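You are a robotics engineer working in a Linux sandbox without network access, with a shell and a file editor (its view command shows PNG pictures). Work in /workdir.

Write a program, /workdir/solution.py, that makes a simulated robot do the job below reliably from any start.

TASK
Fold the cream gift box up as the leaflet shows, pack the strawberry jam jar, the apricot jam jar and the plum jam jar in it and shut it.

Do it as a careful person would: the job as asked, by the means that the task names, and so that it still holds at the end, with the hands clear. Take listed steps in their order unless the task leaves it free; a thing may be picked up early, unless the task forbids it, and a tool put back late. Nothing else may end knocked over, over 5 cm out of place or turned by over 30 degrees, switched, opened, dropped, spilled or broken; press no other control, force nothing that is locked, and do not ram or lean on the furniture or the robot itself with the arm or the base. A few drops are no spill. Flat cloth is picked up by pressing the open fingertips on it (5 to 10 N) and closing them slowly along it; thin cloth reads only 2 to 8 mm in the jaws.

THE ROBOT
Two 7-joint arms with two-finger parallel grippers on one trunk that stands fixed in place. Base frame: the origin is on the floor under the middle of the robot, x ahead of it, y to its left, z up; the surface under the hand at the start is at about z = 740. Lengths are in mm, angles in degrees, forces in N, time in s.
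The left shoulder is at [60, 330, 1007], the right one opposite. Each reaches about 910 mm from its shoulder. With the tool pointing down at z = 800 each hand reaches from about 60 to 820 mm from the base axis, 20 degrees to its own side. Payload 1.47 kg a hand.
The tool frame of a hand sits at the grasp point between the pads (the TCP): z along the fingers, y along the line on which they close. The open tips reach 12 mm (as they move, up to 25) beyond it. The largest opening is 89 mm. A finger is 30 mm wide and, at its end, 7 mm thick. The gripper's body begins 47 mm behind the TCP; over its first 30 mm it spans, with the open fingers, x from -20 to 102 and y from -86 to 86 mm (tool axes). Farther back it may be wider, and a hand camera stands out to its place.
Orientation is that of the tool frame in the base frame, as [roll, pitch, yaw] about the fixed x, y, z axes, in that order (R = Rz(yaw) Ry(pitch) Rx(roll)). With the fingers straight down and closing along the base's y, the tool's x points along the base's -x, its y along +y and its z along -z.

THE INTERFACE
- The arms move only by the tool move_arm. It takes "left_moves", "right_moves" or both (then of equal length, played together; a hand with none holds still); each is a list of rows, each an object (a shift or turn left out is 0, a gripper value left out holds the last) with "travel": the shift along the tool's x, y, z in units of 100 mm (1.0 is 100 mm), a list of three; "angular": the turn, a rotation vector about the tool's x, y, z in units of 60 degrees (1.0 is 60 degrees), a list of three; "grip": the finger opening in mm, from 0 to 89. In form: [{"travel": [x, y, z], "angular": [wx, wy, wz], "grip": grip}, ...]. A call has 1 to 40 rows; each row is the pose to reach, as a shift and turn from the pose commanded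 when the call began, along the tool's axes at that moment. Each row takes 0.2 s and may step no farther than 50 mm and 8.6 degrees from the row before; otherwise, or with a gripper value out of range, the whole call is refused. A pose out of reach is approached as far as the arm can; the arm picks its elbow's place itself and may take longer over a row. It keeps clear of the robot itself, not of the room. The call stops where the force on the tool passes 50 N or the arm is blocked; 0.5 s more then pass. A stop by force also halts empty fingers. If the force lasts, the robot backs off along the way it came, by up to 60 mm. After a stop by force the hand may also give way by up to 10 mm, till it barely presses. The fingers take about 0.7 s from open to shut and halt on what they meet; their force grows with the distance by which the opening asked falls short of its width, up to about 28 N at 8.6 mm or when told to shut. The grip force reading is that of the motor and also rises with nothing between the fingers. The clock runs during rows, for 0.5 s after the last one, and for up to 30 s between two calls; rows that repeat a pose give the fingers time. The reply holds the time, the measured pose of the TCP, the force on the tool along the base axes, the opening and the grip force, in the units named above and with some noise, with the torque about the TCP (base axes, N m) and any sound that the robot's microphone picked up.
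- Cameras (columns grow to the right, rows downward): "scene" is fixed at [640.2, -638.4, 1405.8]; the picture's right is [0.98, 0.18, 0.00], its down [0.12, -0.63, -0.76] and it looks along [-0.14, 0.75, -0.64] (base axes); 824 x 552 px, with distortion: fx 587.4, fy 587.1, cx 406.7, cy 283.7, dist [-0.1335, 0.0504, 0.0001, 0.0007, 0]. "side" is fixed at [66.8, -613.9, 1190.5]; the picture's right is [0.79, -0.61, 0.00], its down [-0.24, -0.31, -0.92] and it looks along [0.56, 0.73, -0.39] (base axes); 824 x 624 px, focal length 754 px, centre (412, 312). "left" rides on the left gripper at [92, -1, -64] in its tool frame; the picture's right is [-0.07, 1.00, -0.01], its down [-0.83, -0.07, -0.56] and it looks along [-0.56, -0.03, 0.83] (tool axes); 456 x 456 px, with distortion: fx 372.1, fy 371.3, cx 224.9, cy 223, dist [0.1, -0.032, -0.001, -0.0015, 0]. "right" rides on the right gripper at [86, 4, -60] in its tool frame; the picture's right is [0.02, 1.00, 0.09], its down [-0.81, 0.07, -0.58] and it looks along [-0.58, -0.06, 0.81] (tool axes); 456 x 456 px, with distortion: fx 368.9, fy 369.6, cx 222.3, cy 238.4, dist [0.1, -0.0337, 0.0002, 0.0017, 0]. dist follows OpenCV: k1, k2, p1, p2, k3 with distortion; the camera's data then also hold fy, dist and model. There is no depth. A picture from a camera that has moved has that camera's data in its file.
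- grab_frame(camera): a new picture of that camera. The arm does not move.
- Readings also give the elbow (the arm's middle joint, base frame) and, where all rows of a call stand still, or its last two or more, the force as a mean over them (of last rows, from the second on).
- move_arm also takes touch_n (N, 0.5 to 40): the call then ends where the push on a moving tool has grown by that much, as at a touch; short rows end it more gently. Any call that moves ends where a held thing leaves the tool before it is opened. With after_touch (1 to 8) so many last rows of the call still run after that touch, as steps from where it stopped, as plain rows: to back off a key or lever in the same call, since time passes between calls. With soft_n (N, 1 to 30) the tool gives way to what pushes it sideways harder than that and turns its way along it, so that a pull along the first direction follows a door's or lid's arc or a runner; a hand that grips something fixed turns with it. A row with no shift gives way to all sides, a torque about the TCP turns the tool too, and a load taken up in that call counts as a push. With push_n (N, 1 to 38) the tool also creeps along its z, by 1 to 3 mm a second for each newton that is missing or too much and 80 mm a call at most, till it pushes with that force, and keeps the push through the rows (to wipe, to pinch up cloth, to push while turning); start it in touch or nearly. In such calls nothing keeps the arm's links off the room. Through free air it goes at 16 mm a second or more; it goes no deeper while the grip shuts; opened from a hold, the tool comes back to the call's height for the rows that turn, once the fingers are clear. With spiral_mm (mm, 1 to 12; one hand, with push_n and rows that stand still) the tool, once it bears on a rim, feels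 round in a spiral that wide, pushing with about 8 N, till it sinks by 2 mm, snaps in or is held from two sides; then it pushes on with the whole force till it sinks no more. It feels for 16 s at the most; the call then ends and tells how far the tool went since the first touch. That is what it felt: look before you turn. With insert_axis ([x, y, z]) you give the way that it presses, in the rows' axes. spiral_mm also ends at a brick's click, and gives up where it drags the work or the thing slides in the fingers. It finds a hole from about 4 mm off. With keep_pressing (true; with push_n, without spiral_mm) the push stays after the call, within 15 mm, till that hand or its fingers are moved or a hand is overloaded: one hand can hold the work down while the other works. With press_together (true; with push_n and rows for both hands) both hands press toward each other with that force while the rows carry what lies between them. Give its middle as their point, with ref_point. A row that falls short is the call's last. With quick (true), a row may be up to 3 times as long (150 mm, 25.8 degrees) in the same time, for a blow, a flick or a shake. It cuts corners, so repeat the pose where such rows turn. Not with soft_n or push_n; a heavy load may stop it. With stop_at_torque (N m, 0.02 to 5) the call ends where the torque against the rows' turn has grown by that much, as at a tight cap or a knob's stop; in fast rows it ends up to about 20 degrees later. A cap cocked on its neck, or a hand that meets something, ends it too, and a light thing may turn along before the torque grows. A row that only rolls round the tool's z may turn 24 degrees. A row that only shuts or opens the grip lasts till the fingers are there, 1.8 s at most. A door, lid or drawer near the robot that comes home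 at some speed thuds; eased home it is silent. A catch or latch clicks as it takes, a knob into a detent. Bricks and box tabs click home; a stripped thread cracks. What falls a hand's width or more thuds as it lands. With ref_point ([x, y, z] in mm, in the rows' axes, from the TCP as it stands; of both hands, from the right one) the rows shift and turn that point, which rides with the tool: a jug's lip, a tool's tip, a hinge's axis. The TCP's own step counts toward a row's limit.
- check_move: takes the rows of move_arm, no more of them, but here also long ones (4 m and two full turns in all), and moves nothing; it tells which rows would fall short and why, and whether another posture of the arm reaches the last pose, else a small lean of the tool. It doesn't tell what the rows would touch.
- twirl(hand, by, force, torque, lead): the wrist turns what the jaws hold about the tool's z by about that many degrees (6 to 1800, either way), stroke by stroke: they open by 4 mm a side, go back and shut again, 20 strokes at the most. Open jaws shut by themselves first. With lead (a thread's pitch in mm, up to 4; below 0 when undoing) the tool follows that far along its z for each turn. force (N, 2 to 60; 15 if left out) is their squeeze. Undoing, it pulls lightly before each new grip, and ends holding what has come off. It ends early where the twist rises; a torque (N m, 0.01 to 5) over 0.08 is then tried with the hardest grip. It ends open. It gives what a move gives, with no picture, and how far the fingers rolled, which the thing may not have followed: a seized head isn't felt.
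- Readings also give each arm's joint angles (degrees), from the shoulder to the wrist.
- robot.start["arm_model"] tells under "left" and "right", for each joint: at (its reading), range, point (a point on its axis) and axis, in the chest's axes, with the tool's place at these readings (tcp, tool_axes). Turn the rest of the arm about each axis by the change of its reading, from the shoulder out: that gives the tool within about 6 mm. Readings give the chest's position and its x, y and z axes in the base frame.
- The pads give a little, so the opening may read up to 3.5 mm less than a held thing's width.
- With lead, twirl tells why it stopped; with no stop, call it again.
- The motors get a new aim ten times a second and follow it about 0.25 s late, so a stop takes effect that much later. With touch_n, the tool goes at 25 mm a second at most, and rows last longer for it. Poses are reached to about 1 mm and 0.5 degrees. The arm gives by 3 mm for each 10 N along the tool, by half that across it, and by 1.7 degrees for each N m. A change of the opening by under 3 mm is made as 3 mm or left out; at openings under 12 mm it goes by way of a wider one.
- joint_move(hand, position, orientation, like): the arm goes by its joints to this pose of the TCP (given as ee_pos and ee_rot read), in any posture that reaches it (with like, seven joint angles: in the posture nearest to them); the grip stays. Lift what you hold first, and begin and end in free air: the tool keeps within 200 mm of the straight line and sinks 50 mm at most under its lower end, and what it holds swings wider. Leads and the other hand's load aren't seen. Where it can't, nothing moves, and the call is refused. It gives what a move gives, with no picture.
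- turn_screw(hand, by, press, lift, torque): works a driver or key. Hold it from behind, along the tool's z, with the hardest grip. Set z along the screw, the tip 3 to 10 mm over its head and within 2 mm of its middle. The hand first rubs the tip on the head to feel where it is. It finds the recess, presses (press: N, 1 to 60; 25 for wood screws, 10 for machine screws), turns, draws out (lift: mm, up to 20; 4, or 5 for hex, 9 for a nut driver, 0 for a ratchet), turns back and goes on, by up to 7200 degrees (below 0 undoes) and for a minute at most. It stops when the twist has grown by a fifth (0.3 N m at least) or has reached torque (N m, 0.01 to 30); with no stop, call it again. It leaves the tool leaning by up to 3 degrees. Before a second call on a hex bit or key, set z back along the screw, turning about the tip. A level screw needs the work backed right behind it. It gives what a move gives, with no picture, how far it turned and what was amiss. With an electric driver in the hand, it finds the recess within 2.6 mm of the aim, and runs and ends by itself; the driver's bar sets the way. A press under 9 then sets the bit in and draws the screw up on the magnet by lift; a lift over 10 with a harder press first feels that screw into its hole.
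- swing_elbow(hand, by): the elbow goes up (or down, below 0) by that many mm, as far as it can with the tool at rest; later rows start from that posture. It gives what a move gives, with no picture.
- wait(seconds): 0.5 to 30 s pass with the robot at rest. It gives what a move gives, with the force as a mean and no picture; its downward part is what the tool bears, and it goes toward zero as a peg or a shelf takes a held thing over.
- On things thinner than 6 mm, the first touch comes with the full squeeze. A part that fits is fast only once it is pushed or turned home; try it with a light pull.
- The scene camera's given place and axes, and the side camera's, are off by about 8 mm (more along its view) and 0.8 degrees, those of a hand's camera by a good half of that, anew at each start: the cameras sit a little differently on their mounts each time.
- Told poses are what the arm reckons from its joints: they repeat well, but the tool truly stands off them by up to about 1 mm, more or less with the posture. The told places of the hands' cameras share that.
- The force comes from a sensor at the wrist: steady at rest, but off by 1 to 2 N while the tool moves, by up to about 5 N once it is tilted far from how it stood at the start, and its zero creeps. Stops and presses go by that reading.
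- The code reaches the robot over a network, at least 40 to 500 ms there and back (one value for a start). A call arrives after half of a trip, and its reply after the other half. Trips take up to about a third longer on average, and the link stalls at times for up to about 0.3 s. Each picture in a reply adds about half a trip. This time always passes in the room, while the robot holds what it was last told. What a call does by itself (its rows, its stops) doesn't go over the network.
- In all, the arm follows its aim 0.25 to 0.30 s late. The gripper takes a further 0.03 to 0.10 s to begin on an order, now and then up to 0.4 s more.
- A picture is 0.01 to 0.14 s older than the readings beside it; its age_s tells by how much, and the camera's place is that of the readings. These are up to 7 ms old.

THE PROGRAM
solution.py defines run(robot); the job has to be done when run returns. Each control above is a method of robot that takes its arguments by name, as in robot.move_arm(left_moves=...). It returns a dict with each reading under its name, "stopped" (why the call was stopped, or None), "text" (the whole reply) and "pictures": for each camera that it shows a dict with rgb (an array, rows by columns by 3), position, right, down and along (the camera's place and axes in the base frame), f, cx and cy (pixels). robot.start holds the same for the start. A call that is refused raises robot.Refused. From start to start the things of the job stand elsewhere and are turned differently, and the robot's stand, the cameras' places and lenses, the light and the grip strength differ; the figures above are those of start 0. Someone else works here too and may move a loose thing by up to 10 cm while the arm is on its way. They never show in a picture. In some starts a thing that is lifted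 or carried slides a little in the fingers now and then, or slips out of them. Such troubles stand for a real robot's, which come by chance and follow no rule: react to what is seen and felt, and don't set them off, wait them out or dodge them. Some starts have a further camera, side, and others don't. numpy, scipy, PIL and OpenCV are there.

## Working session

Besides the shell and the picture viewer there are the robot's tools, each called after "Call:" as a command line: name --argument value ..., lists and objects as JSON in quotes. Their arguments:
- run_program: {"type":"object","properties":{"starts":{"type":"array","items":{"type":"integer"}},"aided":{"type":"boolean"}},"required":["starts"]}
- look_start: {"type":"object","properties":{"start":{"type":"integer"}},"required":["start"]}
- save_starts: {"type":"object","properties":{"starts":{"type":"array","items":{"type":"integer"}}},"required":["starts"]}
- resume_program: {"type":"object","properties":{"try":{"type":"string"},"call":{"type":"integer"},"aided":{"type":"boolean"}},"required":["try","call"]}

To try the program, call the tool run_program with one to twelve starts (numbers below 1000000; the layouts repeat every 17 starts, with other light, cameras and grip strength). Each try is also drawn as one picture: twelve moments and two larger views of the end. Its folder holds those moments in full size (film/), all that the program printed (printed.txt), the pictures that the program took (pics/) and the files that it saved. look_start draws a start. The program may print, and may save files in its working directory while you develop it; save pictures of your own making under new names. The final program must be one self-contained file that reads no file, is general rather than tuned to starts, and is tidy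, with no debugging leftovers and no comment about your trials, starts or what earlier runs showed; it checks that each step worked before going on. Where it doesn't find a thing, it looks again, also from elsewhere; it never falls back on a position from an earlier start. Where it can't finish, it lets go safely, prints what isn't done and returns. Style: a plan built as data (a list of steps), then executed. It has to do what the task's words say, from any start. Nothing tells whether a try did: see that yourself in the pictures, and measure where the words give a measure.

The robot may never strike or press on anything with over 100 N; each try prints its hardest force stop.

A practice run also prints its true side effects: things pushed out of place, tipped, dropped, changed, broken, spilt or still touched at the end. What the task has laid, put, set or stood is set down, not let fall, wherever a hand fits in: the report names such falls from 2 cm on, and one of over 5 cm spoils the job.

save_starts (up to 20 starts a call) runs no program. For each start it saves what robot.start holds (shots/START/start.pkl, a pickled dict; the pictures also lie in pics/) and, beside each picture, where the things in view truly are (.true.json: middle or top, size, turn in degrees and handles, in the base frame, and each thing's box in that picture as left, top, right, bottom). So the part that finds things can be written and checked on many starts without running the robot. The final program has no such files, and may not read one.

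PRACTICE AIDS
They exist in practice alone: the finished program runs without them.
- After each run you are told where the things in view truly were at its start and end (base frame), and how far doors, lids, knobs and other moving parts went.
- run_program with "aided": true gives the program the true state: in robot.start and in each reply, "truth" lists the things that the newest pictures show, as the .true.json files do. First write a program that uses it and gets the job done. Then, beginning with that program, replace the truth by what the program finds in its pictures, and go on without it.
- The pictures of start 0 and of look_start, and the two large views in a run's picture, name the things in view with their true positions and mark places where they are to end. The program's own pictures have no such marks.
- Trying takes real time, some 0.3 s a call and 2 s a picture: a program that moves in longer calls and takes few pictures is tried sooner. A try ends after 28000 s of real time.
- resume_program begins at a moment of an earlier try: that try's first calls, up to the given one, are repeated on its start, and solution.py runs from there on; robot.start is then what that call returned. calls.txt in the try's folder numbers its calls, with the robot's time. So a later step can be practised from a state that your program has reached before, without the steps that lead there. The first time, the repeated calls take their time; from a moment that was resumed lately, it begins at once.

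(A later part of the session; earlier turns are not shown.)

```bash
cd /workdir; cat dev/prim.py; echo ------; cat dev/e6.py; echo -----; cat dev/e4.py; cat dev/mk.sh dev/log.sh
```

```text
class Fail(Exception): pass
HAND={1:'right',-1:'left'}
MX=np.diag([-1.,1,1]); MY=np.diag([1.,-1,1])
MX=np.diag([-1.,1,1]); MY=np.diag([1.,-1,1])
MX=np.diag([-1.,1,1]); MY=np.diag([1.,-1,1])
MX=np.diag([-1.,1,1]); MY=np.diag([1.,-1,1])
MX=np.diag([-1.,1,1]); MY=np.diag([1.,-1,1])
MX=np.diag([-1.,1,1]); MY=np.diag([1.,-1,1])
MX=np.diag([-1.,1,1]); MY=np.diag([1.,-1,1])
MX=np.diag([-1.,1,1]); MY=np.diag([1.,-1,1])
MX=np.diag([-1.,1,1]); MY=np.diag([1.,-1,1])
MX=np.diag([-1.,1,1]); MY=np.diag([1.,-1,1])
MX=np.diag([-1.,1,1]); MY=np.diag([1.,-1,1])
MX=np.diag([-1.,1,1]); MY=np.diag([1.,-1,1])
MX=np.diag([-1.,1,1]); MY=np.diag([1.,-1,1])
MX=np.diag([-1.,1,1]); MY=np.diag([1.,-1,1])
MX=np.diag([-1.,1,1]); MY=np.diag([1.,-1,1])
MX=np.diag([-1.,1,1]); MY=np.diag([1.,-1,1])
MX=np.diag([-1.,1,1]); MY=np.diag([1.,-1,1])
MX=np.diag([-1.,1,1]); MY=np.diag([1.,-1,1])
MX=np.diag([-1.,1,1]); MY=np.diag([1.,-1,1])
MX=np.diag([-1.,1,1]); MY=np.diag([1.,-1,1])
MX=np.diag([-1.,1,1]); MY=np.diag([1.,-1,1])
MX=np.diag([-1.,1,1]); MY=np.diag([1.,-1,1])
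MX=np.diag([-1.,1,1]); MY=np.diag([1.,-1,1])
MX=np.diag([-1.,1,1]); MY=np.diag([1.,-1,1])
MX=np.diag([-1.,1,1]); MY=np.diag([1.,-1,1])
MX=np.diag([-1.,1,1]); MY=np.diag([1.,-1,1])
MX=np.diag([-1.,1,1]); MY=np.diag([1.,-1,1])
MX=np.diag([-1.,1,1]); MY=np.diag([1.,-1,1])
MX=np.diag([-1.,1,1]); MY=np.diag([1.,-1,1])
MX=np.diag([-1.,1,1]); MY=np.diag([1.,-1,1])
MX=np.diag([-1.,1,1]); MY=np.diag([1.,-1,1])
MX=np.diag([-1.,1,1]); MY=np.diag([1.,-1,1])
MX=np.diag([-1.,1,1]); MY=np.diag([1.,-1,1])
MX=np.diag([-1.,1,1]); MY=np.diag([1.,-1,1])
MX=np.diag([-1.,1,1]); MY=np.diag([1.,-1,1])
MX=np.diag([-1.,1,1]); MY=np.diag([1.,-1,1])
MX=np.diag([-1.,1,1]); MY=np.diag([1.,-1,1])
MX=np.diag([-1.,1,1]); MY=np.diag([1.,-1,1])
MX=np.diag([-1.,1,1]); MY=np.diag([1.,-1,1])
MX=np.diag([-1.,1,1]); MY=np.diag([1.,-1,1])
MX=np.diag([-1.,1,1]); MY=np.diag([1.,-1,1])
MX=np.diag([-1.,1,1]); MY=np.diag([1.,-1,1])
MX=np.diag([-1.,1,1]); MY=np.diag([1.,-1,1])
MX=np.diag([-1.,1,1]); MY=np.diag([1.,-1,1])
MX=np.diag([-1.,1,1]); MY=np.diag([1.,-1,1])
MX=np.diag([-1.,1,1]); MY=np.diag([1.,-1,1])
MX=np.diag([-1.,1,1]); MY=np.diag([1.,-1,1])
MX=np.diag([-1.,1,1]); MY=np.diag([1.,-1,1])
MX=np.diag([-1.,1,1]); MY=np.diag([1.,-1,1])
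MX=np.diag([-1.,1,1]); MY=np.diag([1.,-1,1])
MX=np.diag([-1.,1,1]); MY=np.diag([1.,-1,1])
MX=np.diag([-1.,1,1]); MY=np.diag([1.,-1,1])
MX=np.diag([-1.,1,1]); MY=np.diag([1.,-1,1])
MX=np.diag([-1.,1,1]); MY=np.diag([1.,-1,1])
MX=np.diag([-1.,1,1]); MY=np.diag([1.,-1,1])
MX=np.diag([-1.,1,1]); MY=np.diag([1.,-1,1])
MX=np.diag([-1.,1,1]); MY=np.diag([1.,-1,1])
MX=np.diag([-1.,1,1]); MY=np.diag([1.,-1,1])
MX=np.diag([-1.,1,1]); MY=np.diag([1.,-1,1])
MX=np.diag([-1.,1,1]); MY=np.diag([1.,-1,1])
MX=np.diag([-1.,1,1]); MY=np.diag([1.,-1,1])
MX=np.diag([-1.,1,1]); MY=np.diag([1.,-1,1])
MX=np.diag([-1.,1,1]); MY=np.diag([1.,-1,1])
MX=np.diag([-1.,1,1]); MY=np.diag([1.,-1,1])
MX=np.diag([-1.,1,1]); MY=np.diag([1.,-1,1])
MX=np.diag([-1.,1,1]); MY=np.diag([1.,-1,1])
MX=np.diag([-1.,1,1]); MY=np.diag([1.,-1,1])
MX=np.diag([-1.,1,1]); MY=np.diag([1.,-1,1])
MX=np.diag([-1.,1,1]); MY=np.diag([1.,-1,1])
MX=np.diag([-1.,1,1]); MY=np.diag([1.,-1,1])
MX=np.diag([-1.,1,1]); MY=np.diag([1.,-1,1])
MX=np.diag([-1.,1,1]); MY=np.diag([1.,-1,1])
MX=np.diag([-1.,1,1]); MY=np.diag([1.,-1,1])
MX=np.diag([-1.,1,1]); MY=np.diag([1.,-1,1])
MX=np.diag([-1.,1,1]); MY=np.diag([1.,-1,1])
MX=np.diag([-1.,1,1]); MY=np.diag([1.,-1,1])
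MX=np.diag([-1.,1,1]); MY=np.diag([1.,-1,1])
MX=np.diag([-1.,1,1]); MY=np.diag([1.,-1,1])
MX=np.diag([-1.,1,1]); MY=np.diag([1.,-1,1])
MX=np.diag([-1.,1,1]); MY=np.diag([1.,-1,1])
MX=np.diag([-1.,1,1]); MY=np.diag([1.,-1,1])
MX=np.diag([-1.,1,1]); MY=np.diag([1.,-1,1])
MX=np.diag([-1.,1,1]); MY=np.diag([1.,-1,1])
MX=np.diag([-1.,1,1]); MY=np.diag([1.,-1,1])
MX=np.diag([-1.,1,1]); MY=np.diag([1.,-1,1])
MX=np.diag([-1.,1,1]); MY=np.diag([1.,-1,1])
MX=np.diag([-1.,1,1]); MY=np.diag([1.,-1,1])
MX=np.diag([-1.,1,1]); MY=np.diag([1.,-1,1])
MX=np.diag([-1.,1,1]); MY=np.diag([1.,-1,1])
MX=np.diag([-1.,1,1]); MY=np.diag([1.,-1,1])
MX=np.diag([-1.,1,1]); MY=np.diag([1.,-1,1])
MX=np.diag([-1.,1,1]); MY=np.diag([1.,-1,1])
MX=np.diag([-1.,1,1]); MY=np.diag([1.,-1,1])
MX=np.diag([-1.,1,1]); MY=np.diag([1.,-1,1])
MX=np.diag([-1.,1,1]); MY=np.diag([1.,-1,1])
MX=np.diag([-1.,1,1]); MY=np.diag([1.,-1,1])
MX=np.diag([-1.,1,1]); MY=np.diag([1.,-1,1])
MX=np.diag([-1.,1,1]); MY=np.diag([1.,-1,1])
MX=np.diag([-1.,1,1]); MY=np.diag([1.,-1,1])
MX=np.diag([-1.,1,1]); MY=np.diag([1.,-1,1])
MX=np.diag([-1.,1,1]); MY=np.diag([1.,-1,1])
MX=np.diag([-1.,1,1]); MY=np.diag([1.,-1,1])
MX=np.diag([-1.,1,1]); MY=np.diag([1.,-1,1])
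MX=np.diag([-1.,1,1]); MY=np.diag([1.,-1,1])
MX=np.diag([-1.,1,1]); MY=np.diag([1.,-1,1])
MX=np.diag([-1.,1,1]); MY=np.diag([1.,-1,1])
MX=np.diag([-1.,1,1]); MY=np.diag([1.,-1,1])
MX=np.diag([-1.,1,1]); MY=np.diag([1.,-1,1])
MX=np.diag([-1.,1,1]); MY=np.diag([1.,-1,1])
MX=np.diag([-1.,1,1]); MY=np.diag([1.,-1,1])
MX=np.diag([-1.,1,1]); MY=np.diag([1.,-1,1])
MX=np.diag([-1.,1,1]); MY=np.diag([1.,-1,1])
MX=np.diag([-1.,1,1]); MY=np.diag([1.,-1,1])
MX=np.diag([-1.,1,1]); MY=np.diag([1.,-1,1])
MX=np.diag([-1.,1,1]); MY=np.diag([1.,-1,1])
MX=np.diag([-1.,1,1]); MY=np.diag([1.,-1,1])
MX=np.diag([-1.,1,1]); MY=np.diag([1.,-1,1])
MX=np.diag([-1.,1,1]); MY=np.diag([1.,-1,1])
MX=np.diag([-1.,1,1]); MY=np.diag([1.,-1,1])
MX=np.diag([-1.,1,1]); MY=np.diag([1.,-1,1])
MX=np.diag([-1.,1,1]); MY=np.diag([1.,-1,1])
MX=np.diag([-1.,1,1]); MY=np.diag([1.,-1,1])
MX=np.diag([-1.,1,1]); MY=np.diag([1.,-1,1])
MX=np.diag([-1.,1,1]); MY=np.diag([1.,-1,1])
MX=np.diag([-1.,1,1]); MY=np.diag([1.,-1,1])
MX=np.diag([-1.,1,1]); MY=np.diag([1.,-1,1])
MX=np.diag([-1.,1,1]); MY=np.diag([1.,-1,1])
MX=np.diag([-1.,1,1]); MY=np.diag([1.,-1,1])
MX=np.diag([-1.,1,1]); MY=np.diag([1.,-1,1])
MX=np.diag([-1.,1,1]); MY=np.diag([1.,-1,1])
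MX=np.diag([-1.,1,1]); MY=np.diag([1.,-1,1])
MX=np.diag([-1.,1,1]); MY=np.diag([1.,-1,1])
MX=np.diag([-1.,1,1]); MY=np.diag([1.,-1,1])
MX=np.diag([-1.,1,1]); MY=np.diag([1.,-1,1])
MX=np.diag([-1.,1,1]); MY=np.diag([1.,-1,1])
MX=np.diag([-1.,1,1]); MY=np.diag([1.,-1,1])
MX=np.diag([-1.,1,1]); MY=np.diag([1.,-1,1])
MX=np.diag([-1.,1,1]); MY=np.diag([1.,-1,1])
MX=np.diag([-1.,1,1]); MY=np.diag([1.,-1,1])
MX=np.diag([-1.,1,1]); MY=np.diag([1.,-1,1])
MX=np.diag([-1.,1,1]); MY=np.diag([1.,-1,1])
MX=np.diag([-1.,1,1]); MY=np.diag([1.,-1,1])
MX=np.diag([-1.,1,1]); MY=np.diag([1.,-1,1])
MX=np.diag([-1.,1,1]); MY=np.diag([1.,-1,1])
MX=np.diag([-1.,1,1]); MY=np.diag([1.,-1,1])
MX=np.diag([-1.,1,1]); MY=np.diag([1.,-1,1])
MX=np.diag([-1.,1,1]); MY=np.diag([1.,-1,1])
MX=np.diag([-1.,1,1]); MY=np.diag([1.,-1,1])
MX=np.diag([-1.,1,1]); MY=np.diag([1.,-1,1])
MX=np.diag([-1.,1,1]); MY=np.diag([1.,-1,1])
MX=np.diag([-1.,1,1]); MY=np.diag([1.,-1,1])
MX=np.diag([-1.,1,1]); MY=np.diag([1.,-1,1])
MX=np.diag([-1.,1,1]); MY=np.diag([1.,-1,1])
MX=np.diag([-1.,1,1]); MY=np.diag([1.,-1,1])
MX=np.diag([-1.,1,1]); MY=np.diag([1.,-1,1])
MX=np.diag([-1.,1,1]); MY=np.diag([1.,-1,1])
MX=np.diag([-1.,1,1]); MY=np.diag([1.,-1,1])
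MX=np.diag([-1.,1,1]); MY=np.diag([1.,-1,1])
MX=np.diag([-1.,1,1]); MY=np.diag([1.,-1,1])
MX=np.diag([-1.,1,1]); MY=np.diag([1.,-1,1])
MX=np.diag([-1.,1,1]); MY=np.diag([1.,-1,1])
MX=np.diag([-1.,1,1]); MY=np.diag([1.,-1,1])
MX=np.diag([-1.,1,1]); MY=np.diag([1.,-1,1])
MX=np.diag([-1.,1,1]); MY=np.diag([1.,-1,1])
MX=np.diag([-1.,1,1]); MY=np.diag([1.,-1,1])
MX=np.diag([-1.,1,1]); MY=np.diag([1.,-1,1])
MX=np.diag([-1.,1,1]); MY=np.diag([1.,-1,1])
MX=np.diag([-1.,1,1]); MY=np.diag([1.,-1,1])
MX=np.diag([-1.,1,1]); MY=np.diag([1.,-1,1])
MX=np.diag([-1.,1,1]); MY=np.diag([1.,-1,1])
MX=np.diag([-1.,1,1]); MY=np.diag([1.,-1,1])
MX=np.diag([-1.,1,1]); MY=np.diag([1.,-1,1])
MX=np.diag([-1.,1,1]); MY=np.diag([1.,-1,1])
MX=np.diag([-1.,1,1]); MY=np.diag([1.,-1,1])
MX=np.diag([-1.,1,1]); MY=np.diag([1.,-1,1])
MX=np.diag([-1.,1,1]); MY=np.diag([1.,-1,1])
MX=np.diag([-1.,1,1]); MY=np.diag([1.,-1,1])
MX=np.diag([-1.,1,1]); MY=np.diag([1.,-1,1])
MX=np.diag([-1.,1,1]); MY=np.diag([1.,-1,1])
MX=np.diag([-1.,1,1]); MY=np.diag([1.,-1,1])
MX=np.diag([-1.,1,1]); MY=np.diag([1.,-1,1])
MX=np.diag([-1.,1,1]); MY=np.diag([1.,-1,1])
MX=np.diag([-1.,1,1]); MY=np.diag([1.,-1,1])
MX=np.diag([-1.,1,1]); MY=np.diag([1.,-1,1])
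MX=np.diag([-1.,1,1]); MY=np.diag([1.,-1,1])
MX=np.diag([-1.,1,1]); MY=np.diag([1.,-1,1])
MX=np.diag([-1.,1,1]); MY=np.diag([1.,-1,1])
MX=np.diag([-1.,1,1]); MY=np.diag([1.,-1,1])
MX=np.diag([-1.,1,1]); MY=np.diag([1.,-1,1])
MX=np.diag([-1.,1,1]); MY=np.diag([1.,-1,1])
MX=np.diag([-1.,1,1]); MY=np.diag([1.,-1,1])
MX=np.diag([-1.,1,1]); MY=np.diag([1.,-1,1])
MX=np.diag([-1.,1,1]); MY=np.diag([1.,-1,1])
MX=np.diag([-1.,1,1]); MY=np.diag([1.,-1,1])
MX=np.diag([-1.,1,1]); MY=np.diag([1.,-1,1])
MX=np.diag([-1.,1,1]); MY=np.diag([1.,-1,1])
MX=np.diag([-1.,1,1]); MY=np.diag([1.,-1,1])
MX=np.diag([-1.,1,1]); MY=np.diag([1.,-1,1])
MX=np.diag([-1.,1,1]); MY=np.diag([1.,-1,1])
MX=np.diag([-1.,1,1]); MY=np.diag([1.,-1,1])
MX=np.diag([-1.,1,1]); MY=np.diag([1.,-1,1])
MX=np.diag([-1.,1,1]); MY=np.diag([1.,-1,1])
MX=np.diag([-1.,1,1]); MY=np.diag([1.,-1,1])
MX=np.diag([-1.,1,1]); MY=np.diag([1.,-1,1])
MX=np.diag([-1.,1,1]); MY=np.diag([1.,-1,1])
MX=np.diag([-1.,1,1]); MY=np.diag([1.,-1,1])
MX=np.diag([-1.,1,1]); MY=np.diag([1.,-1,1])
MX=np.diag([-1.,1,1]); MY=np.diag([1.,-1,1])
MX=np.diag([-1.,1,1]); MY=np.diag([1.,-1,1])
MX=np.diag([-1.,1,1]); MY=np.diag([1.,-1,1])
MX=np.diag([-1.,1,1]); MY=np.diag([1.,-1,1])
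MX=np.diag([-1.,1,1]); MY=np.diag([1.,-1,1])
MX=np.diag([-1.,1,1]); MY=np.diag([1.,-1,1])
MX=np.diag([-1.,1,1]); MY=np.diag([1.,-1,1])
MX=np.diag([-1.,1,1]); MY=np.diag([1.,-1,1])
MX=np.diag([-1.,1,1]); MY=np.diag([1.,-1,1])
MX=np.diag([-1.,1,1]); MY=np.diag([1.,-1,1])
MX=np.diag([-1.,1,1]); MY=np.diag([1.,-1,1])
MX=np.diag([-1.,1,1]); MY=np.diag([1.,-1,1])
MX=np.diag([-1.,1,1]); MY=np.diag([1.,-1,1])
MX=np.diag([-1.,1,1]); MY=np.diag([1.,-1,1])
MX=np.diag([-1.,1,1]); MY=np.diag([1.,-1,1])
MX=np.diag([-1.,1,1]); MY=np.diag([1.,-1,1])
MX=np.diag([-1.,1,1]); MY=np.diag([1.,-1,1])
MX=np.diag([-1.,1,1]); MY=np.diag([1.,-1,1])
MX=np.diag([-1.,1,1]); MY=np.diag([1.,-1,1])
MX=np.diag([-1.,1,1]); MY=np.diag([1.,-1,1])
MX=np.diag([-1.,1,1]); MY=np.diag([1.,-1,1])
MX=np.diag([-1.,1,1]); MY=np.diag([1.,-1,1])
MX=np.diag([-1.,1,1]); MY=np.diag([1.,-1,1])
MX=np.diag([-1.,1,1]); MY=np.diag([1.,-1,1])
MX=np.diag([-1.,1,1]); MY=np.diag([1.,-1,1])
MX=np.diag([-1.,1,1]); MY=np.diag([1.,-1,1])
MX=np.diag([-1.,1,1]); MY=np.diag([1.,-1,1])
MX=np.diag([-1.,1,1]); MY=np.diag([1.,-1,1])
MX=np.diag([-1.,1,1]); MY=np.diag([1.,-1,1])
MX=np.diag([-1.,1,1]); MY=np.diag([1.,-1,1])
MX=np.diag([-1.,1,1]); MY=np.diag([1.,-1,1])
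MX=np.diag([-1.,1,1]); MY=np.diag([1.,-1,1])
MX=np.diag([-1.,1,1]); MY=np.diag([1.,-1,1])
MX=np.diag([-1.,1,1]); MY=np.diag([1.,-1,1])
MX=np.diag([-1.,1,1]); MY=np.diag([1.,-1,1])
MX=np.diag([-1.,1,1]); MY=np.diag([1.,-1,1])
MX=np.diag([-1.,1,1]); MY=np.diag([1.,-1,1])
MX=np.diag([-1.,1,1]); MY=np.diag([1.,-1,1])
MX=np.diag([-1.,1,1]); MY=np.diag([1.,-1,1])
MX=np.diag([-1.,1,1]); MY=np.diag([1.,-1,1])
MX=np.diag([-1.,1,1]); MY=np.diag([1.,-1,1])
MX=np.diag([-1.,1,1]); MY=np.diag([1.,-1,1])
MX=np.diag([-1.,1,1]); MY=np.diag([1.,-1,1])
MX=np.diag([-1.,1,1]); MY=np.diag([1.,-1,1])
MX=np.diag([-1.,1,1]); MY=np.diag([1.,-1,1])
MX=np.diag([-1.,1,1]); MY=np.diag([1.,-1,1])
MX=np.diag([-1.,1,1]); MY=np.diag([1.,-1,1])
MX=np.diag([-1.,1,1]); MY=np.diag([1.,-1,1])
MX=np.diag([-1.,1,1]); MY=np.diag([1.,-1,1])
MX=np.diag([-1.,1,1]); MY=np.diag([1.,-1,1])
MX=np.diag([-1.,1,1]); MY=np.diag([1.,-1,1])
MX=np.diag([-1.,1,1]); MY=np.diag([1.,-1,1])
MX=np.diag([-1.,1,1]); MY=np.diag([1.,-1,1])
MX=np.diag([-1.,1,1]); MY=np.diag([1.,-1,1])
MX=np.diag([-1.,1,1]); MY=np.diag([1.,-1,1])
MX=np.diag([-1.,1,1]); MY=np.diag([1.,-1,1])
MX=np.diag([-1.,1,1]); MY=np.diag([1.,-1,1])
MX=np.diag([-1.,1,1]); MY=np.diag([1.,-1,1])
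MX=np.diag([-1.,1,1]); MY=np.diag([1.,-1,1])
MX=np.diag([-1.,1,1]); MY=np.diag([1.,-1,1])
MX=np.diag([-1.,1,1]); MY=np.diag([1.,-1,1])
MX=np.diag([-1.,1,1]); MY=np.diag([1.,-1,1])
MX=np.diag([-1.,1,1]); MY=np.diag([1.,-1,1])
MX=np.diag([-1.,1,1]); MY=np.diag([1.,-1,1])
MX=np.diag([-1.,1,1]); MY=np.diag([1.,-1,1])
MX=np.diag([-1.,1,1]); MY=np.diag([1.,-1,1])
MX=np.diag([-1.,1,1]); MY=np.diag([1.,-1,1])
MX=np.diag([-1.,1,1]); MY=np.diag([1.,-1,1])
MX=np.diag([-1.,1,1]); MY=np.diag([1.,-1,1])
MX=np.diag([-1.,1,1]); MY=np.diag([1.,-1,1])
MX=np.diag([-1.,1,1]); MY=np.diag([1.,-1,1])
MX=np.diag([-1.,1,1]); MY=np.diag([1.,-1,1])
MX=np.diag([-1.,1,1]); MY=np.diag([1.,-1,1])
MX=np.diag([-1.,1,1]); MY=np.diag([1.,-1,1])
MX=np.diag([-1.,1,1]); MY=np.diag([1.,-1,1])
MX=np.diag([-1.,1,1]); MY=np.diag([1.,-1,1])
MX=np.diag([-1.,1,1]); MY=np.diag([1.,-1,1])
MX=np.diag([-1.,1,1]); MY=np.diag([1.,-1,1])
MX=np.diag([-1.,1,1]); MY=np.diag([1.,-1,1])
MX=np.diag([-1.,1,1]); MY=np.diag([1.,-1,1])
MX=np.diag([-1.,1,1]); MY=np.diag([1.,-1,1])
MX=np.diag([-1.,1,1]); MY=np.diag([1.,-1,1])
MX=np.diag([-1.,1,1]); MY=np.diag([1.,-1,1])
MX=np.diag([-1.,1,1]); MY=np.diag([1.,-1,1])
MX=np.diag([-1.,1,1]); MY=np.diag([1.,-1,1])
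MX=np.diag([-1.,1,1]); MY=np.diag([1.,-1,1])
MX=np.diag([-1.,1,1]); MY=np.diag([1.,-1,1])
MX=np.diag([-1.,1,1]); MY=np.diag([1.,-1,1])
MX=np.diag([-1.,1,1]); MY=np.diag([1.,-1,1])
MX=np.diag([-1.,1,1]); MY=np.diag([1.,-1,1])
MX=np.diag([-1.,1,1]); MY=np.diag([1.,-1,1])
MX=np.diag([-1.,1,1]); MY=np.diag([1.,-1,1])
MX=np.diag([-1.,1,1]); MY=np.diag([1.,-1,1])
MX=np.diag([-1.,1,1]); MY=np.diag([1.,-1,1])
MX=np.diag([-1.,1,1]); MY=np.diag([1.,-1,1])
MX=np.diag([-1.,1,1]); MY=np.diag([1.,-1,1])
MX=np.diag([-1.,1,1]); MY=np.diag([1.,-1,1])
MX=np.diag([-1.,1,1]); MY=np.diag([1.,-1,1])
MX=np.diag([-1.,1,1]); MY=np.diag([1.,-1,1])
MX=np.diag([-1.,1,1]); MY=np.diag([1.,-1,1])
MX=np.diag([-1.,1,1]); MY=np.diag([1.,-1,1])
MX=np.diag([-1.,1,1]); MY=np.diag([1.,-1,1])
MX=np.diag([-1.,1,1]); MY=np.diag([1.,-1,1])
MX=np.diag([-1.,1,1]); MY=np.diag([1.,-1,1])
MX=np.diag([-1.,1,1]); MY=np.diag([1.,-1,1])
MX=np.diag([-1.,1,1]); MY=np.diag([1.,-1,1])
MX=np.diag([-1.,1,1]); MY=np.diag([1.,-1,1])
MX=np.diag([-1.,1,1]); MY=np.diag([1.,-1,1])
MX=np.diag([-1.,1,1]); MY=np.diag([1.,-1,1])
MX=np.diag([-1.,1,1]); MY=np.diag([1.,-1,1])
MX=np.diag([-1.,1,1]); MY=np.diag([1.,-1,1])
MX=np.diag([-1.,1,1]); MY=np.diag([1.,-1,1])
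MX=np.diag([-1.,1,1]); MY=np.diag([1.,-1,1])
MX=np.diag([-1.,1,1]); MY=np.diag([1.,-1,1])
MX=np.diag([-1.,1,1]); MY=np.diag([1.,-1,1])
MX=np.diag([-1.,1,1]); MY=np.diag([1.,-1,1])
MX=np.diag([-1.,1,1]); MY=np.diag([1.,-1,1])
MX=np.diag([-1.,1,1]); MY=np.diag([1.,-1,1])
MX=np.diag([-1.,1,1]); MY=np.diag([1.,-1,1])
MX=np.diag([-1.,1,1]); MY=np.diag([1.,-1,1])
MX=np.diag([-1.,1,1]); MY=np.diag([1.,-1,1])
MX=np.diag([-1.,1,1]); MY=np.diag([1.,-1,1])
MX=np.diag([-1.,1,1]); MY=np.diag([1.,-1,1])
MX=np.diag([-1.,1,1]); MY=np.diag([1.,-1,1])
MX=np.diag([-1.,1,1]); MY=np.diag([1.,-1,1])
MX=np.diag([-1.,1,1]); MY=np.diag([1.,-1,1])
< truncated lines 336-464 >
....diag([1.,-1,1])
MX=np.diag([-1.,1,1]); MY=np.diag([1.,-1,1])
MX=np.diag([-1.,1,1]); MY=np.diag([1.,-1,1])
MX=np.diag([-1.,1,1]); MY=np.diag([1.,-1,1])
MX=np.diag([-1.,1,1]); MY=np.diag([1.,-1,1])
MX=np.diag([-1.,1,1]); MY=np.diag([1.,-1,1])
MX=np.diag([-1.,1,1]); MY=np.diag([1.,-1,1])
MX=np.diag([-1.,1,1]); MY=np.diag([1.,-1,1])
MX=np.diag([-1.,1,1]); MY=np.diag([1.,-1,1])
MX=np.diag([-1.,1,1]); MY=np.diag([1.,-1,1])
MX=np.diag([-1.,1,1]); MY=np.diag([1.,-1,1])
MX=np.diag([-1.,1,1]); MY=np.diag([1.,-1,1])
MX=np.diag([-1.,1,1]); MY=np.diag([1.,-1,1])
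MX=np.diag([-1.,1,1]); MY=np.diag([1.,-1,1])
MX=np.diag([-1.,1,1]); MY=np.diag([1.,-1,1])
MX=np.diag([-1.,1,1]); MY=np.diag([1.,-1,1])
MX=np.diag([-1.,1,1]); MY=np.diag([1.,-1,1])
MX=np.diag([-1.,1,1]); MY=np.diag([1.,-1,1])
MX=np.diag([-1.,1,1]); MY=np.diag([1.,-1,1])
MX=np.diag([-1.,1,1]); MY=np.diag([1.,-1,1])
MX=np.diag([-1.,1,1]); MY=np.diag([1.,-1,1])
MX=np.diag([-1.,1,1]); MY=np.diag([1.,-1,1])
MX=np.diag([-1.,1,1]); MY=np.diag([1.,-1,1])
MX=np.diag([-1.,1,1]); MY=np.diag([1.,-1,1])
MX=np.diag([-1.,1,1]); MY=np.diag([1.,-1,1])
MX=np.diag([-1.,1,1]); MY=np.diag([1.,-1,1])
MX=np.diag([-1.,1,1]); MY=np.diag([1.,-1,1])
MX=np.diag([-1.,1,1]); MY=np.diag([1.,-1,1])
MX=np.diag([-1.,1,1]); MY=np.diag([1.,-1,1])
MX=np.diag([-1.,1,1]); MY=np.diag([1.,-1,1])
MX=np.diag([-1.,1,1]); MY=np.diag([1.,-1,1])
MX=np.diag([-1.,1,1]); MY=np.diag([1.,-1,1])
MX=np.diag([-1.,1,1]); MY=np.diag([1.,-1,1])
MX=np.diag([-1.,1,1]); MY=np.diag([1.,-1,1])
MX=np.diag([-1.,1,1]); MY=np.diag([1.,-1,1])
MX=np.diag([-1.,1,1]); MY=np.diag([1.,-1,1])
MX=np.diag([-1.,1,1]); MY=np.diag([1.,-1,1])
MX=np.diag([-1.,1,1]); MY=np.diag([1.,-1,1])
MX=np.diag([-1.,1,1]); MY=np.diag([1.,-1,1])
MX=np.diag([-1.,1,1]); MY=np.diag([1.,-1,1])
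MX=np.diag([-1.,1,1]); MY=np.diag([1.,-1,1])
MX=np.diag([-1.,1,1]); MY=np.diag([1.,-1,1])
MX=np.diag([-1.,1,1]); MY=np.diag([1.,-1,1])
MX=np.diag([-1.,1,1]); MY=np.diag([1.,-1,1])
MX=np.diag([-1.,1,1]); MY=np.diag([1.,-1,1])
MX=np.diag([-1.,1,1]); MY=np.diag([1.,-1,1])
MX=np.diag([-1.,1,1]); MY=np.diag([1.,-1,1])
MX=np.diag([-1.,1,1]); MY=np.diag([1.,-1,1])
MX=np.diag([-1.,1,1]); MY=np.diag([1.,-1,1])
MX=np.diag([-1.,1,1]); MY=np.diag([1.,-1,1])
MX=np.diag([-1.,1,1]); MY=np.diag([1.,-1,1])
class Side:
    """right-hand recipes, mirrored for the left hand"""
    def __init__(s,b,B,sg): s.b,s.B,s.sg,s.h=b,B,sg,HAND[sg]
    def W(s,p,R,g=0,off=(0,0,0)):
        if s.sg<0: p=MX@A(*p); R=MX@R@MY; off=MY@A(*off)
        return s.B.W(p,R,g,off)
    def tip(s,off=(0,0,0)):
        return s.B.tip(s.b,s.h,A(*off)*[1,s.sg,1])*[s.sg,1,1]
    def F(s): return s.B.F(s.b,s.h)*[s.sg,1,1]
    def go(s,w,tag=None,**kw):
        ok=s.b.go(**{s.h:[s.W(*x) for x in w]},**kw)
        if tag is not None: st(s.b,s.B,tag)
        if not ok and 'touch_n' not in kw: print(s.b.last['text'][-300:]); raise SystemExit
        if any('out of reach' in k for k in s.b.last): print(s.b.last['text'][-300:]); raise SystemExit
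        return ok
    def fly(s,*x): fly(s.b,**{s.h:[s.W(*x)]},step=70,turn=20,quick=True)
    def rel(s,d,g=None,**kw):
        p,R=s.b.cmd[s.h]; s.b.go(**{s.h:[(p+s.B.R@(A(*d)*[s.sg,1,1]),None,g)]},**kw)
    def hold(s,x,y,g=70,n=18,R=None,hi=60):
        R=down(0) if R is None else R
        if hi: s.fly((x,y,hi),R,g)
        s.go([((x,y,7),R,g)])
        s.go([((x,y,-3),R,g)],step=1.5,touch_n=2.5)
        press(s.b,s.h,n); st(s.b,s.B,'hold')
    def kink(s,edge,az,path,R,N=7,hi=40):
        """edge: xy of the edge, az: outward; path (in, up) of the edge"""
        o=dirn(az); e=A(*edge,0); P=lambda i,u:(e+o*(16-i)+A(0,0,u),R)
        if hi: s.fly(*P(-7,hi))
        s.go([P(-7,3.5)])
        s.go([P(-7,-4)],step=1.2,touch_n=2); z0=s.tip()[2]-.2; f0=s.F()
        pre=N/2.2
        for k in range(3):
            s.go([P(pre,z0)],step=3,hold=1,tag='pre'); f=(s.F()-f0)@o
            if abs(f-N)<1.8: break
            pre+=(N-f)/2.2
        i0=pre-N/2.2
        s.go([P(i0+i,z0+u) for i,u in path(N/2.2)],step=7,hold=1,tag='kinked')
        i,u=path(N/2.2)[-1]
        s.go([P(-12,u)],step=12,tag='free')
def arc(L,top):
    return lambda pre:[(L+4-(L+4-pre)*cosd(a)+2.5*sind(a),(L+4-pre)*sind(a)+2.5*(cosd(a)-1)) for a in np.linspace(0,top,8)[1:]]
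def sidepath(pre): return [(pre+.6,10),(pre+3,21),(pre+6.5,32),(pre+11.5,42),(pre+21,52)]
def truebox(b):
    t=b.T['cream gift box']; return Box((*t['centre'][:2],t['foot_top_z'][0]),t['yaw'])
def about(p,R,c,axis,a):
    Q=rot(axis,a); return A(*c)+Q@(A(*p)-A(*c)),Q@R
FR=down(-90)
def prof(a,L,d):
    """leading fingertip corner (out, up) for a flap of length L at angle a"""
    if a<=90: return L*cosd(a)+1.5*sind(a), max(5,1.5+L*sind(a)-d)
    return (L-d)*cosd(a)+1.5*sind(a), 1.5+(L-d)*sind(a)-1.5*cosd(a)
def reloc(b,B):
    t=b.T['cream gift box']; ys=[t['yaw']]
    for k,o in (('front wall',180),('back wall',0),('right outer wall',90),('left outer wall',-90),('lid',0)):
        if k in b.T and b.T[k]['n']==t['n']:
            a=b.T[k]['axis']; y=np.degrees(np.arctan2(a[1],a[0]))+o; ys.append(t['yaw']+(y-t['yaw']+180)%360-180)
    B.o[:2]=t['centre'][:2]; B.R=rot([0,0,1],np.mean(ys)); print('   reloc',B.o,np.array(ys))
def raise_by_ear(S,y,top=70,e=55):
    R=rot([0,1,0],90-e)@lean(down(90*y),90*y,30)
    d=A(cosd(e),0,sind(e)); n=A(sind(e),0,-cosd(e))
    p=A(90,78*y,1.5)+d*24
    g=44; off=lambda g:(0,y*g/2,0)
    S.fly((150,78*y,45),R,g,off(g))
    S.go([((143,78*y,12),R,g,off(g)),((130,78*y,13),R,g,off(g)),(p+n*2,R,g,off(g))]+[(p+n*2,R,gg,off(gg)) for gg in (34,24,14,6)]+[(p,R,0)],step=12,hold=3,tag='pinch')
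    Q=lambda a:about(p,R,(0,56.5*y,1.5),[y,0,0],a)
    S.go([Q(a) for a in range(5,top+1,5)],hold=1,tag='raise')
    p1,R1=Q(top/2)
    S.go([Q(a) for a in np.linspace(top,top/2,5)[1:]]+[(p1,R1,30)]*3+[(p1-R1[:,2]*50,R1,30)],tag='let go')
def unhold(S,up=25):
    p,R=S.b.cmd[S.h]
    S.b.go(**{S.h:[(p+A(0,0,up),R,None)]},step=20,hold=1); S.b.sync(S.h)
def chain(o,psi,r):
    t=o+psi/2; u=o+psi
    return A(93.3+58*cosd(o)+7*cosd(t)+r*cosd(u)+1.5*sind(u),1.5+58*sind(o)+7*sind(t)+r*sind(u)-1.5*cosd(u))
def lift_side(S):
    g=24; o=(0,-g/2,0); Y=-2
    P=lambda x,z:((x,Y,z),lean(FR,0,40),g,o)
    S.fly(*P(226,40))
    AR=lambda a,r=104:P(93.3+r*cosd(a),1.5+r*sind(a))
    S.go([P(224,6.5),P(212,6.5),P(200,7)]+[AR(a) for a in range(10,101,10)],step=20,tag='lifted')
    S.go([AR(a) for a in (85,70,55)]+[AR(50,150)],step=30,tag='back')
def crush(S,w,n=33):
    S.go(w,step=4,tag='pre crush')
    p,R=S.b.cmd[S.h]; d=SH[S.h]-p; d[2]=0
    S.b.go(**{S.h:[(p+unit(d)*3,None,None)]},step=.8,hold=5,push_n=n); st(S.b,S.B,'crush')
def press_ears(S):
    R=down(0); P=lambda y,z:((91,0,z),R,2*y-10)
    S.fly(*P(42,90))
    S.go([P(42,62)])
    S.go([P(41,57),P(33,54),P(26,50),P(24,48.5)],step=2,hold=1,tag='ears down')
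    S.go([P(26,56),P(26,90)],step=15,hold=2,tag='ears free')
def hold_ears(S,X=95):
    R=down(0); P=lambda g,z:((X,-2,z),R,g)
    S.fly(*P(60,90))
    S.go([P(60,64)])
    for g,z in ((57,60),(48,56),(40,53),(32,50),(28,47)):
        S.go([P(g,z)],step=1.5,hold=1,tag=f'ears down {g} {z}')
    press(S.b,S.h,14); st(S.b,S.B,'hold ears')
def pull_lid(S):
    o=(16,0,0); g=0
    P=lambda a:((0,56.5+prof(a,218,25)[0],prof(a,218,25)[1]),lean(FR,-90,np.interp(a,[30,70,90,110],[15,0,0,-15])),50,o)
    Q=lambda a,r=53,g=0:((0,56.5+r*cosd(a)+1.5*sind(a),1.5+r*sind(a)-1.5*cosd(a)),lean(FR,90,np.interp(a,[122,137,160],[25,18,10])),g,o)
    S.fly((0,255,165),lean(FR,-90,20),50,o)
    S.go([((0,268,85),lean(FR,-90,15),50,o)]+[P(a) for a in range(30,111,10)],step=40,tag=110)
    S.go([Q(118,130,30),Q(120,80),Q(122),Q(130),Q(140)],step=20,tag=140)
    for a in range(148,190,5):
        S.go([Q(a)],step=3,hold=2,tag=a)
        if np.linalg.norm(S.F())>40 or S.tip(o)[2]<13: break
    S.go([Q(150),Q(135),Q(125,55),Q(115,130),P(100),P(85),((0,72,235),FR,50,o)],hold=2,tag='rel')
def push_front(S,x=-30):
    o=(-16,0,0)
    d=lambda a:np.interp(a,[40,90,130],[9,7,8]); P=lambda a:((x,-56.5-prof(a,58,d(a))[0],prof(a,58,d(a))[1]),lean(FR,-90,np.interp(a,[90,130],[0,20])),0,o)
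    S.fly((x,-120,90),FR,0,o)
    S.go([((x,-112,30),FR,0,o)]+[P(a) for a in range(40,91,10)],step=15,tag=90)
    S.go([P(a) for a in range(100,141,10)],step=15,tag=140)
    for a in range(148,190,5):
        S.go([P(a)],step=3,hold=2,tag=a)
        if np.linalg.norm(S.F())>40 or S.tip(o)[2]<13: break
    S.go([P(a) for a in range(150,74,-15)]+[((x,-80,75),FR,0,o)],hold=2,tag='rel')
def fold_ear(S,y):
    R=lean(FR,0,42); R2=lean(R,-90,14) if y>0 else R
    P=lambda x,v,z=14,R=R:((x,y*(57.5-v),z),R,0)
    S.fly(*P(185,-60,40))
    S.go([P(160,-60),P(113,-60)],step=25,tag='behind')
    S.go([P(116,-50),P(126,-34),P(131,-16),P(129,0),P(123,13),P(113,24,15),P(97,32,17,R2),P(80,41,18,R2),P(64,38,18,R2),P(59,29,18,R2)],step=14,hold=1,tag='ear top')
    S.go([P(62,38,22,R2),P(66,40,78,R2),P(170,40,78)],step=25,tag='ear rel')
def enter(S):
    R=down(0)
    S.fly((60,-65,85),R,30)
    S.go([((60,-4,85),R,30)],step=25,tag='lid back')
    S.hold(60,-4,30,n=22,hi=0)
def side(S):
    b,B=S.b,S.B
    reloc(b,B); fold_ear(S,-1); reloc(b,B); fold_ear(S,1)
    S.rel((40,0,0)); reloc(b,B)
    S.kink((212,0),0,sidepath,down(0)); S.rel((0,0,10))
    reloc(b,B); lift_side(S); reloc(b,B); roll(S)
def roll(S):
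    g=56; Y=-4
    P=lambda x,z,g=g:((x,Y,z),down(np.interp(x,[90,200],[-90,-115])),g,(0,g/2+5,0))
    AR=lambda a,r=102:P(93.3+r*cosd(a),1.5+r*sind(a),np.interp(a,[45,85],[16,g]))
    S.fly(*P(205,120,16))
    S.go([P(205,68,16)]+[AR(a) for a in range(42,93,10)]+[P(*chain(87,30,45))],step=20,tag='up')
    S.go([P(*chain(85,a,45)) for a in (45,60,75,90)],step=7,tag='over')
    I=lambda xi,z,xo:(((xi+xo)/2,Y,z),FR,xo-xi)
    if not S.go([I(51,61,104),I(52,53,102),I(53,46,100),I(57,33,98),I(60,25,98),I(63,17,98)],step=4,hold=1,tag='in',touch_n=15): raise SystemExit
    S.go([I(67,16,97),I(71,16.5,96),I(75,17,95.5),I(79,17.5,95),I(83,18,95),((89.8,Y,18),FR,0)],step=1,hold=4,tag='squeeze'); print(S.b.last[S.h+'_grip_width'],S.b.last[S.h+'_grasp_force'])
    S.go([((89.8,Y,18),FR,24)]*3+[((89.8,Y,80),FR,24)],hold=1,tag='done')
def seat(S):
    S.go([((88,-4,75),FR,0)],hold=2)
    S.go([((86,-4,66),FR,0),((86,-4,55),FR,0)],step=2,hold=1,tag='seat')
    S.go([((86,-4,75),FR,0)],tag='seated')
def pack(S,name,xy):
    b,B,h=S.b,S.B,S.h; t=b.T[name]; c=A(*t['centre'][:2],t['foot_top_z'][1]-13); D=t['size'][0]
    d=SH[h]-c; az=np.degrees(np.arctan2(d[1],d[0]))+45*(-S.sg)
    R=lean(down(az),az,20); T=lambda up,g:(c+A(0,0,up)-R[:,2]*(tipz(D)-3),R,g)
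    fly(b,**{h:[T(95,D+20)]},step=70,turn=20,quick=True)
    b.go(**{h:[T(25,D+20),T(0,D+20)]},step=25); b.go(**{h:[T(0,0)]}); b.go(**{h:[T(90,0)]}); b.show('lifted')
    z=c[2]-B.o[2]+3; R2=B.R@lean(FR,-90,20)
    U=lambda up,g,dy=0:(B.o+B.R@A(xy[0],xy[1]+dy,z+up)-R2[:,2]*(tipz(D)-3),R2,g)
    fly(b,**{h:[(B.o+B.R@A(200*S.sg,-25,z+105),R2,0),U(80,0,-15)]})
    b.go(**{h:[U(50,0),U(8,0)]},step=25); b.go(**{h:[U(-4,0)]},step=2,touch_n=2); b.show('down')
    p,R,_=U(0,0); b.go(**{h:[(None,None,D+5)]},hold=1); b.go(**{h:[U(25,D+5),U(80,D+5,-15)]},step=25); b.go(**{h:[(B.o+B.R@A(200*S.sg,-25,z+105),R2,D+5)]}); st(b,B,'packed')
def two_link(al,ph,rho):
    C=A(57.5-109.7*sind(al),59.3+109.7*cosd(al)); u=al+ph
    return C+rho*A(-sind(u),cosd(u))+1.5*A(cosd(u),sind(u))
def kink_flap(S,y0=60):
    R=down(-90-20); P=lambda y,z:((0,y,z),R,0)
    S.fly((60,-50,235),R,0)
    S.go([P(y0,230),P(y0,224)]); S.go([P(y0,212)],step=1.5,touch_n=2,tag='touch'); z=S.tip()[2]
    S.go([P(y0-14,z-3),P(y0-28,z-8)],step=5,tag='fwd')
    S.go([P(26,205),P(20,190)],step=5,tag='k1')
    S.go([P(15,171)],step=7,tag='k2')
    S.go([P(18,190),P(20,210),P(20,235)],step=15,hold=1,tag='rel')
def fold_wing(S):
    R=lean(down(0),0,55); z=128
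    def P(x,y,yb=0):
        g=max(0,yb-y); return ((x,y,z),R,g,(-16,g/2,0))
    S.fly(*P(200,95))
    AR=lambda a,r,yb:P(82.5+r*cosd(a),57.5-r*sind(a),yb)
    S.go([P(150,95),P(114,95),P(114,75),P(114,58),P(110,46),P(101,34,50),P(88,25,64),AR(100,35,66)],step=12,tag='wing 100')
    S.go([AR(120,35,65),AR(140,34,63),AR(160,33,61),P(50,52,60)],step=6,hold=2,tag='wing flat')
    S.go([AR(150,33,62),AR(120,35,66),AR(95,40,68),P(82,0,70),P(90,-2,70),P(190,-2,70)],step=15,tag='wing rel')
def close_lid(S):
    def V(al,ph,clear=0,rho=30,a=42):
        f=two_link(al,ph,rho); k=two_link(al,0,-a)+clear*A(cosd(al),sind(al)); d=k-f
        lam=np.degrees(np.arctan2(d[1],d[0])); g=np.linalg.norm(d)
        if lam<-6: lam,g=-6,56
        return ((0,f[0],f[1]),lean(down(180),-90,lam),g,(0,-g/2,0))
    p,R,g,o=V(0,48,rho=27)
    S.fly((60,-60,240),R,g,o); S.go([((0,p[1],235),R,g,o)])
    S.go([V(0,48,rho=27),V(8,60,rho=27),V(18,72,rho=28),V(30,82)],step=10,tag='30/82')
    for al,ph,c in ((42,92,4),(52,102,0),(58,111,-1),(64,113,-1),(71,110,-1)):
        S.go([V(al,ph,c)],step=5,hold=1,tag=f'{al}/{ph}')
        if al in(58,64): pass
    K=lambda al,lam,g:((0,*two_link(al,0,-42)),lean(down(180),-90,lam),g,(0,g/2,0))
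    S.go([K(74,12,56),K(80,2,56),K(86,-5,56),K(91,-8,56)],step=4,hold=1,tag='shut'); pass
    S.rel((0,0,40),step=10,hold=3); st(S.b,S.B,'let go'); pass
def pinch_side(S):
    R=lean(FR,-90,30)
    S.fly((170,-30,85),R,26)
    S.go([((90,-20,85),R,26),((89.8,-8,50),R,26),((89.8,-8,30),R,26)])
    S.go([((89.8,-8,30),R,0)]); S.rel((0,0,-2),step=1,hold=1); st(S.b,S.B,'pinched')
def unpinch(S):
    S.rel((0,0,2),26,hold=3); S.rel((0,-12,55)); S.rel((120,-20,0))
------
def run(robot):
    b = Bot(robot); B=Box((449,-71.3,740),-92.3); R=Side(b,B,1); L=Side(b,B,-1)
    b.pic('scene'); reloc(b,B)
    pack(L,'plum jam jar',(33,-17))
    reloc(b,B); R.rel((0,-60,0)); pinch_side(R); fold_wing(L); unpinch(R); L.rel((40,0,0))
    b.pic('scene'); reloc(b,B); R.rel((0,0,120)); st(b,B,'before')
    close_lid(R); R.rel((150,0,50)); b.pic('scene'); st(b,B,'end')
-----
def run(robot):
    b = Bot(robot); B=Box((449,-71.3,740),-92.3); R=Side(b,B,1); L=Side(b,B,-1)
    R.fly((200,0,200),down(90),0)
    L.fly((150,0,200),down(0),70)
    L.hold(50,0,60,n=20)
    for y in (1,-1):
        reloc(b,B); R.kink((140,78*y),0,arc(50,45),down(0))
        R.rel((0,0,20))
        reloc(b,B); raise_by_ear(R,y,85 if y<0 else 65)
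        R.rel((50,0,20))
    unhold(L,50); L.hold(194,0,85,n=28,hi=50)
    R.rel((20,0,130)); reloc(b,B)
    pull_lid(R)
    R.fly((0,-60,235),FR,0); reloc(b,B)
    push_front(R)
    R.fly((150,-60,100),FR,0)
    unhold(L,70); reloc(b,B); L.hold(64,0,60,n=20,hi=70)
    reloc(b,B); fold_ear(R,-1); fold_ear(R,1)
    R.rel((40,0,40)); reloc(b,B)
    R.kink((212,0),0,sidepath,down(180))
    reloc(b,B); roll(R)
cd /workdir; cat dev/lib0.py dev/prim.py dev/$1.py > solution.py; python3 -m py_compile solution.py
cd /workdir; d=$(ls -d runs/* | tail -${1:-1} | head -1); echo $d; date; cat $(find $d -name log.txt) | grep -v "changed by as\|reloc\|held thing" | sed -E 's/ [a-z]+=-?1\b//g; s/ +/ /g' | cut -c1-220; tail -5 $d/printed.txt; tail -1 $d/calls.txt
```

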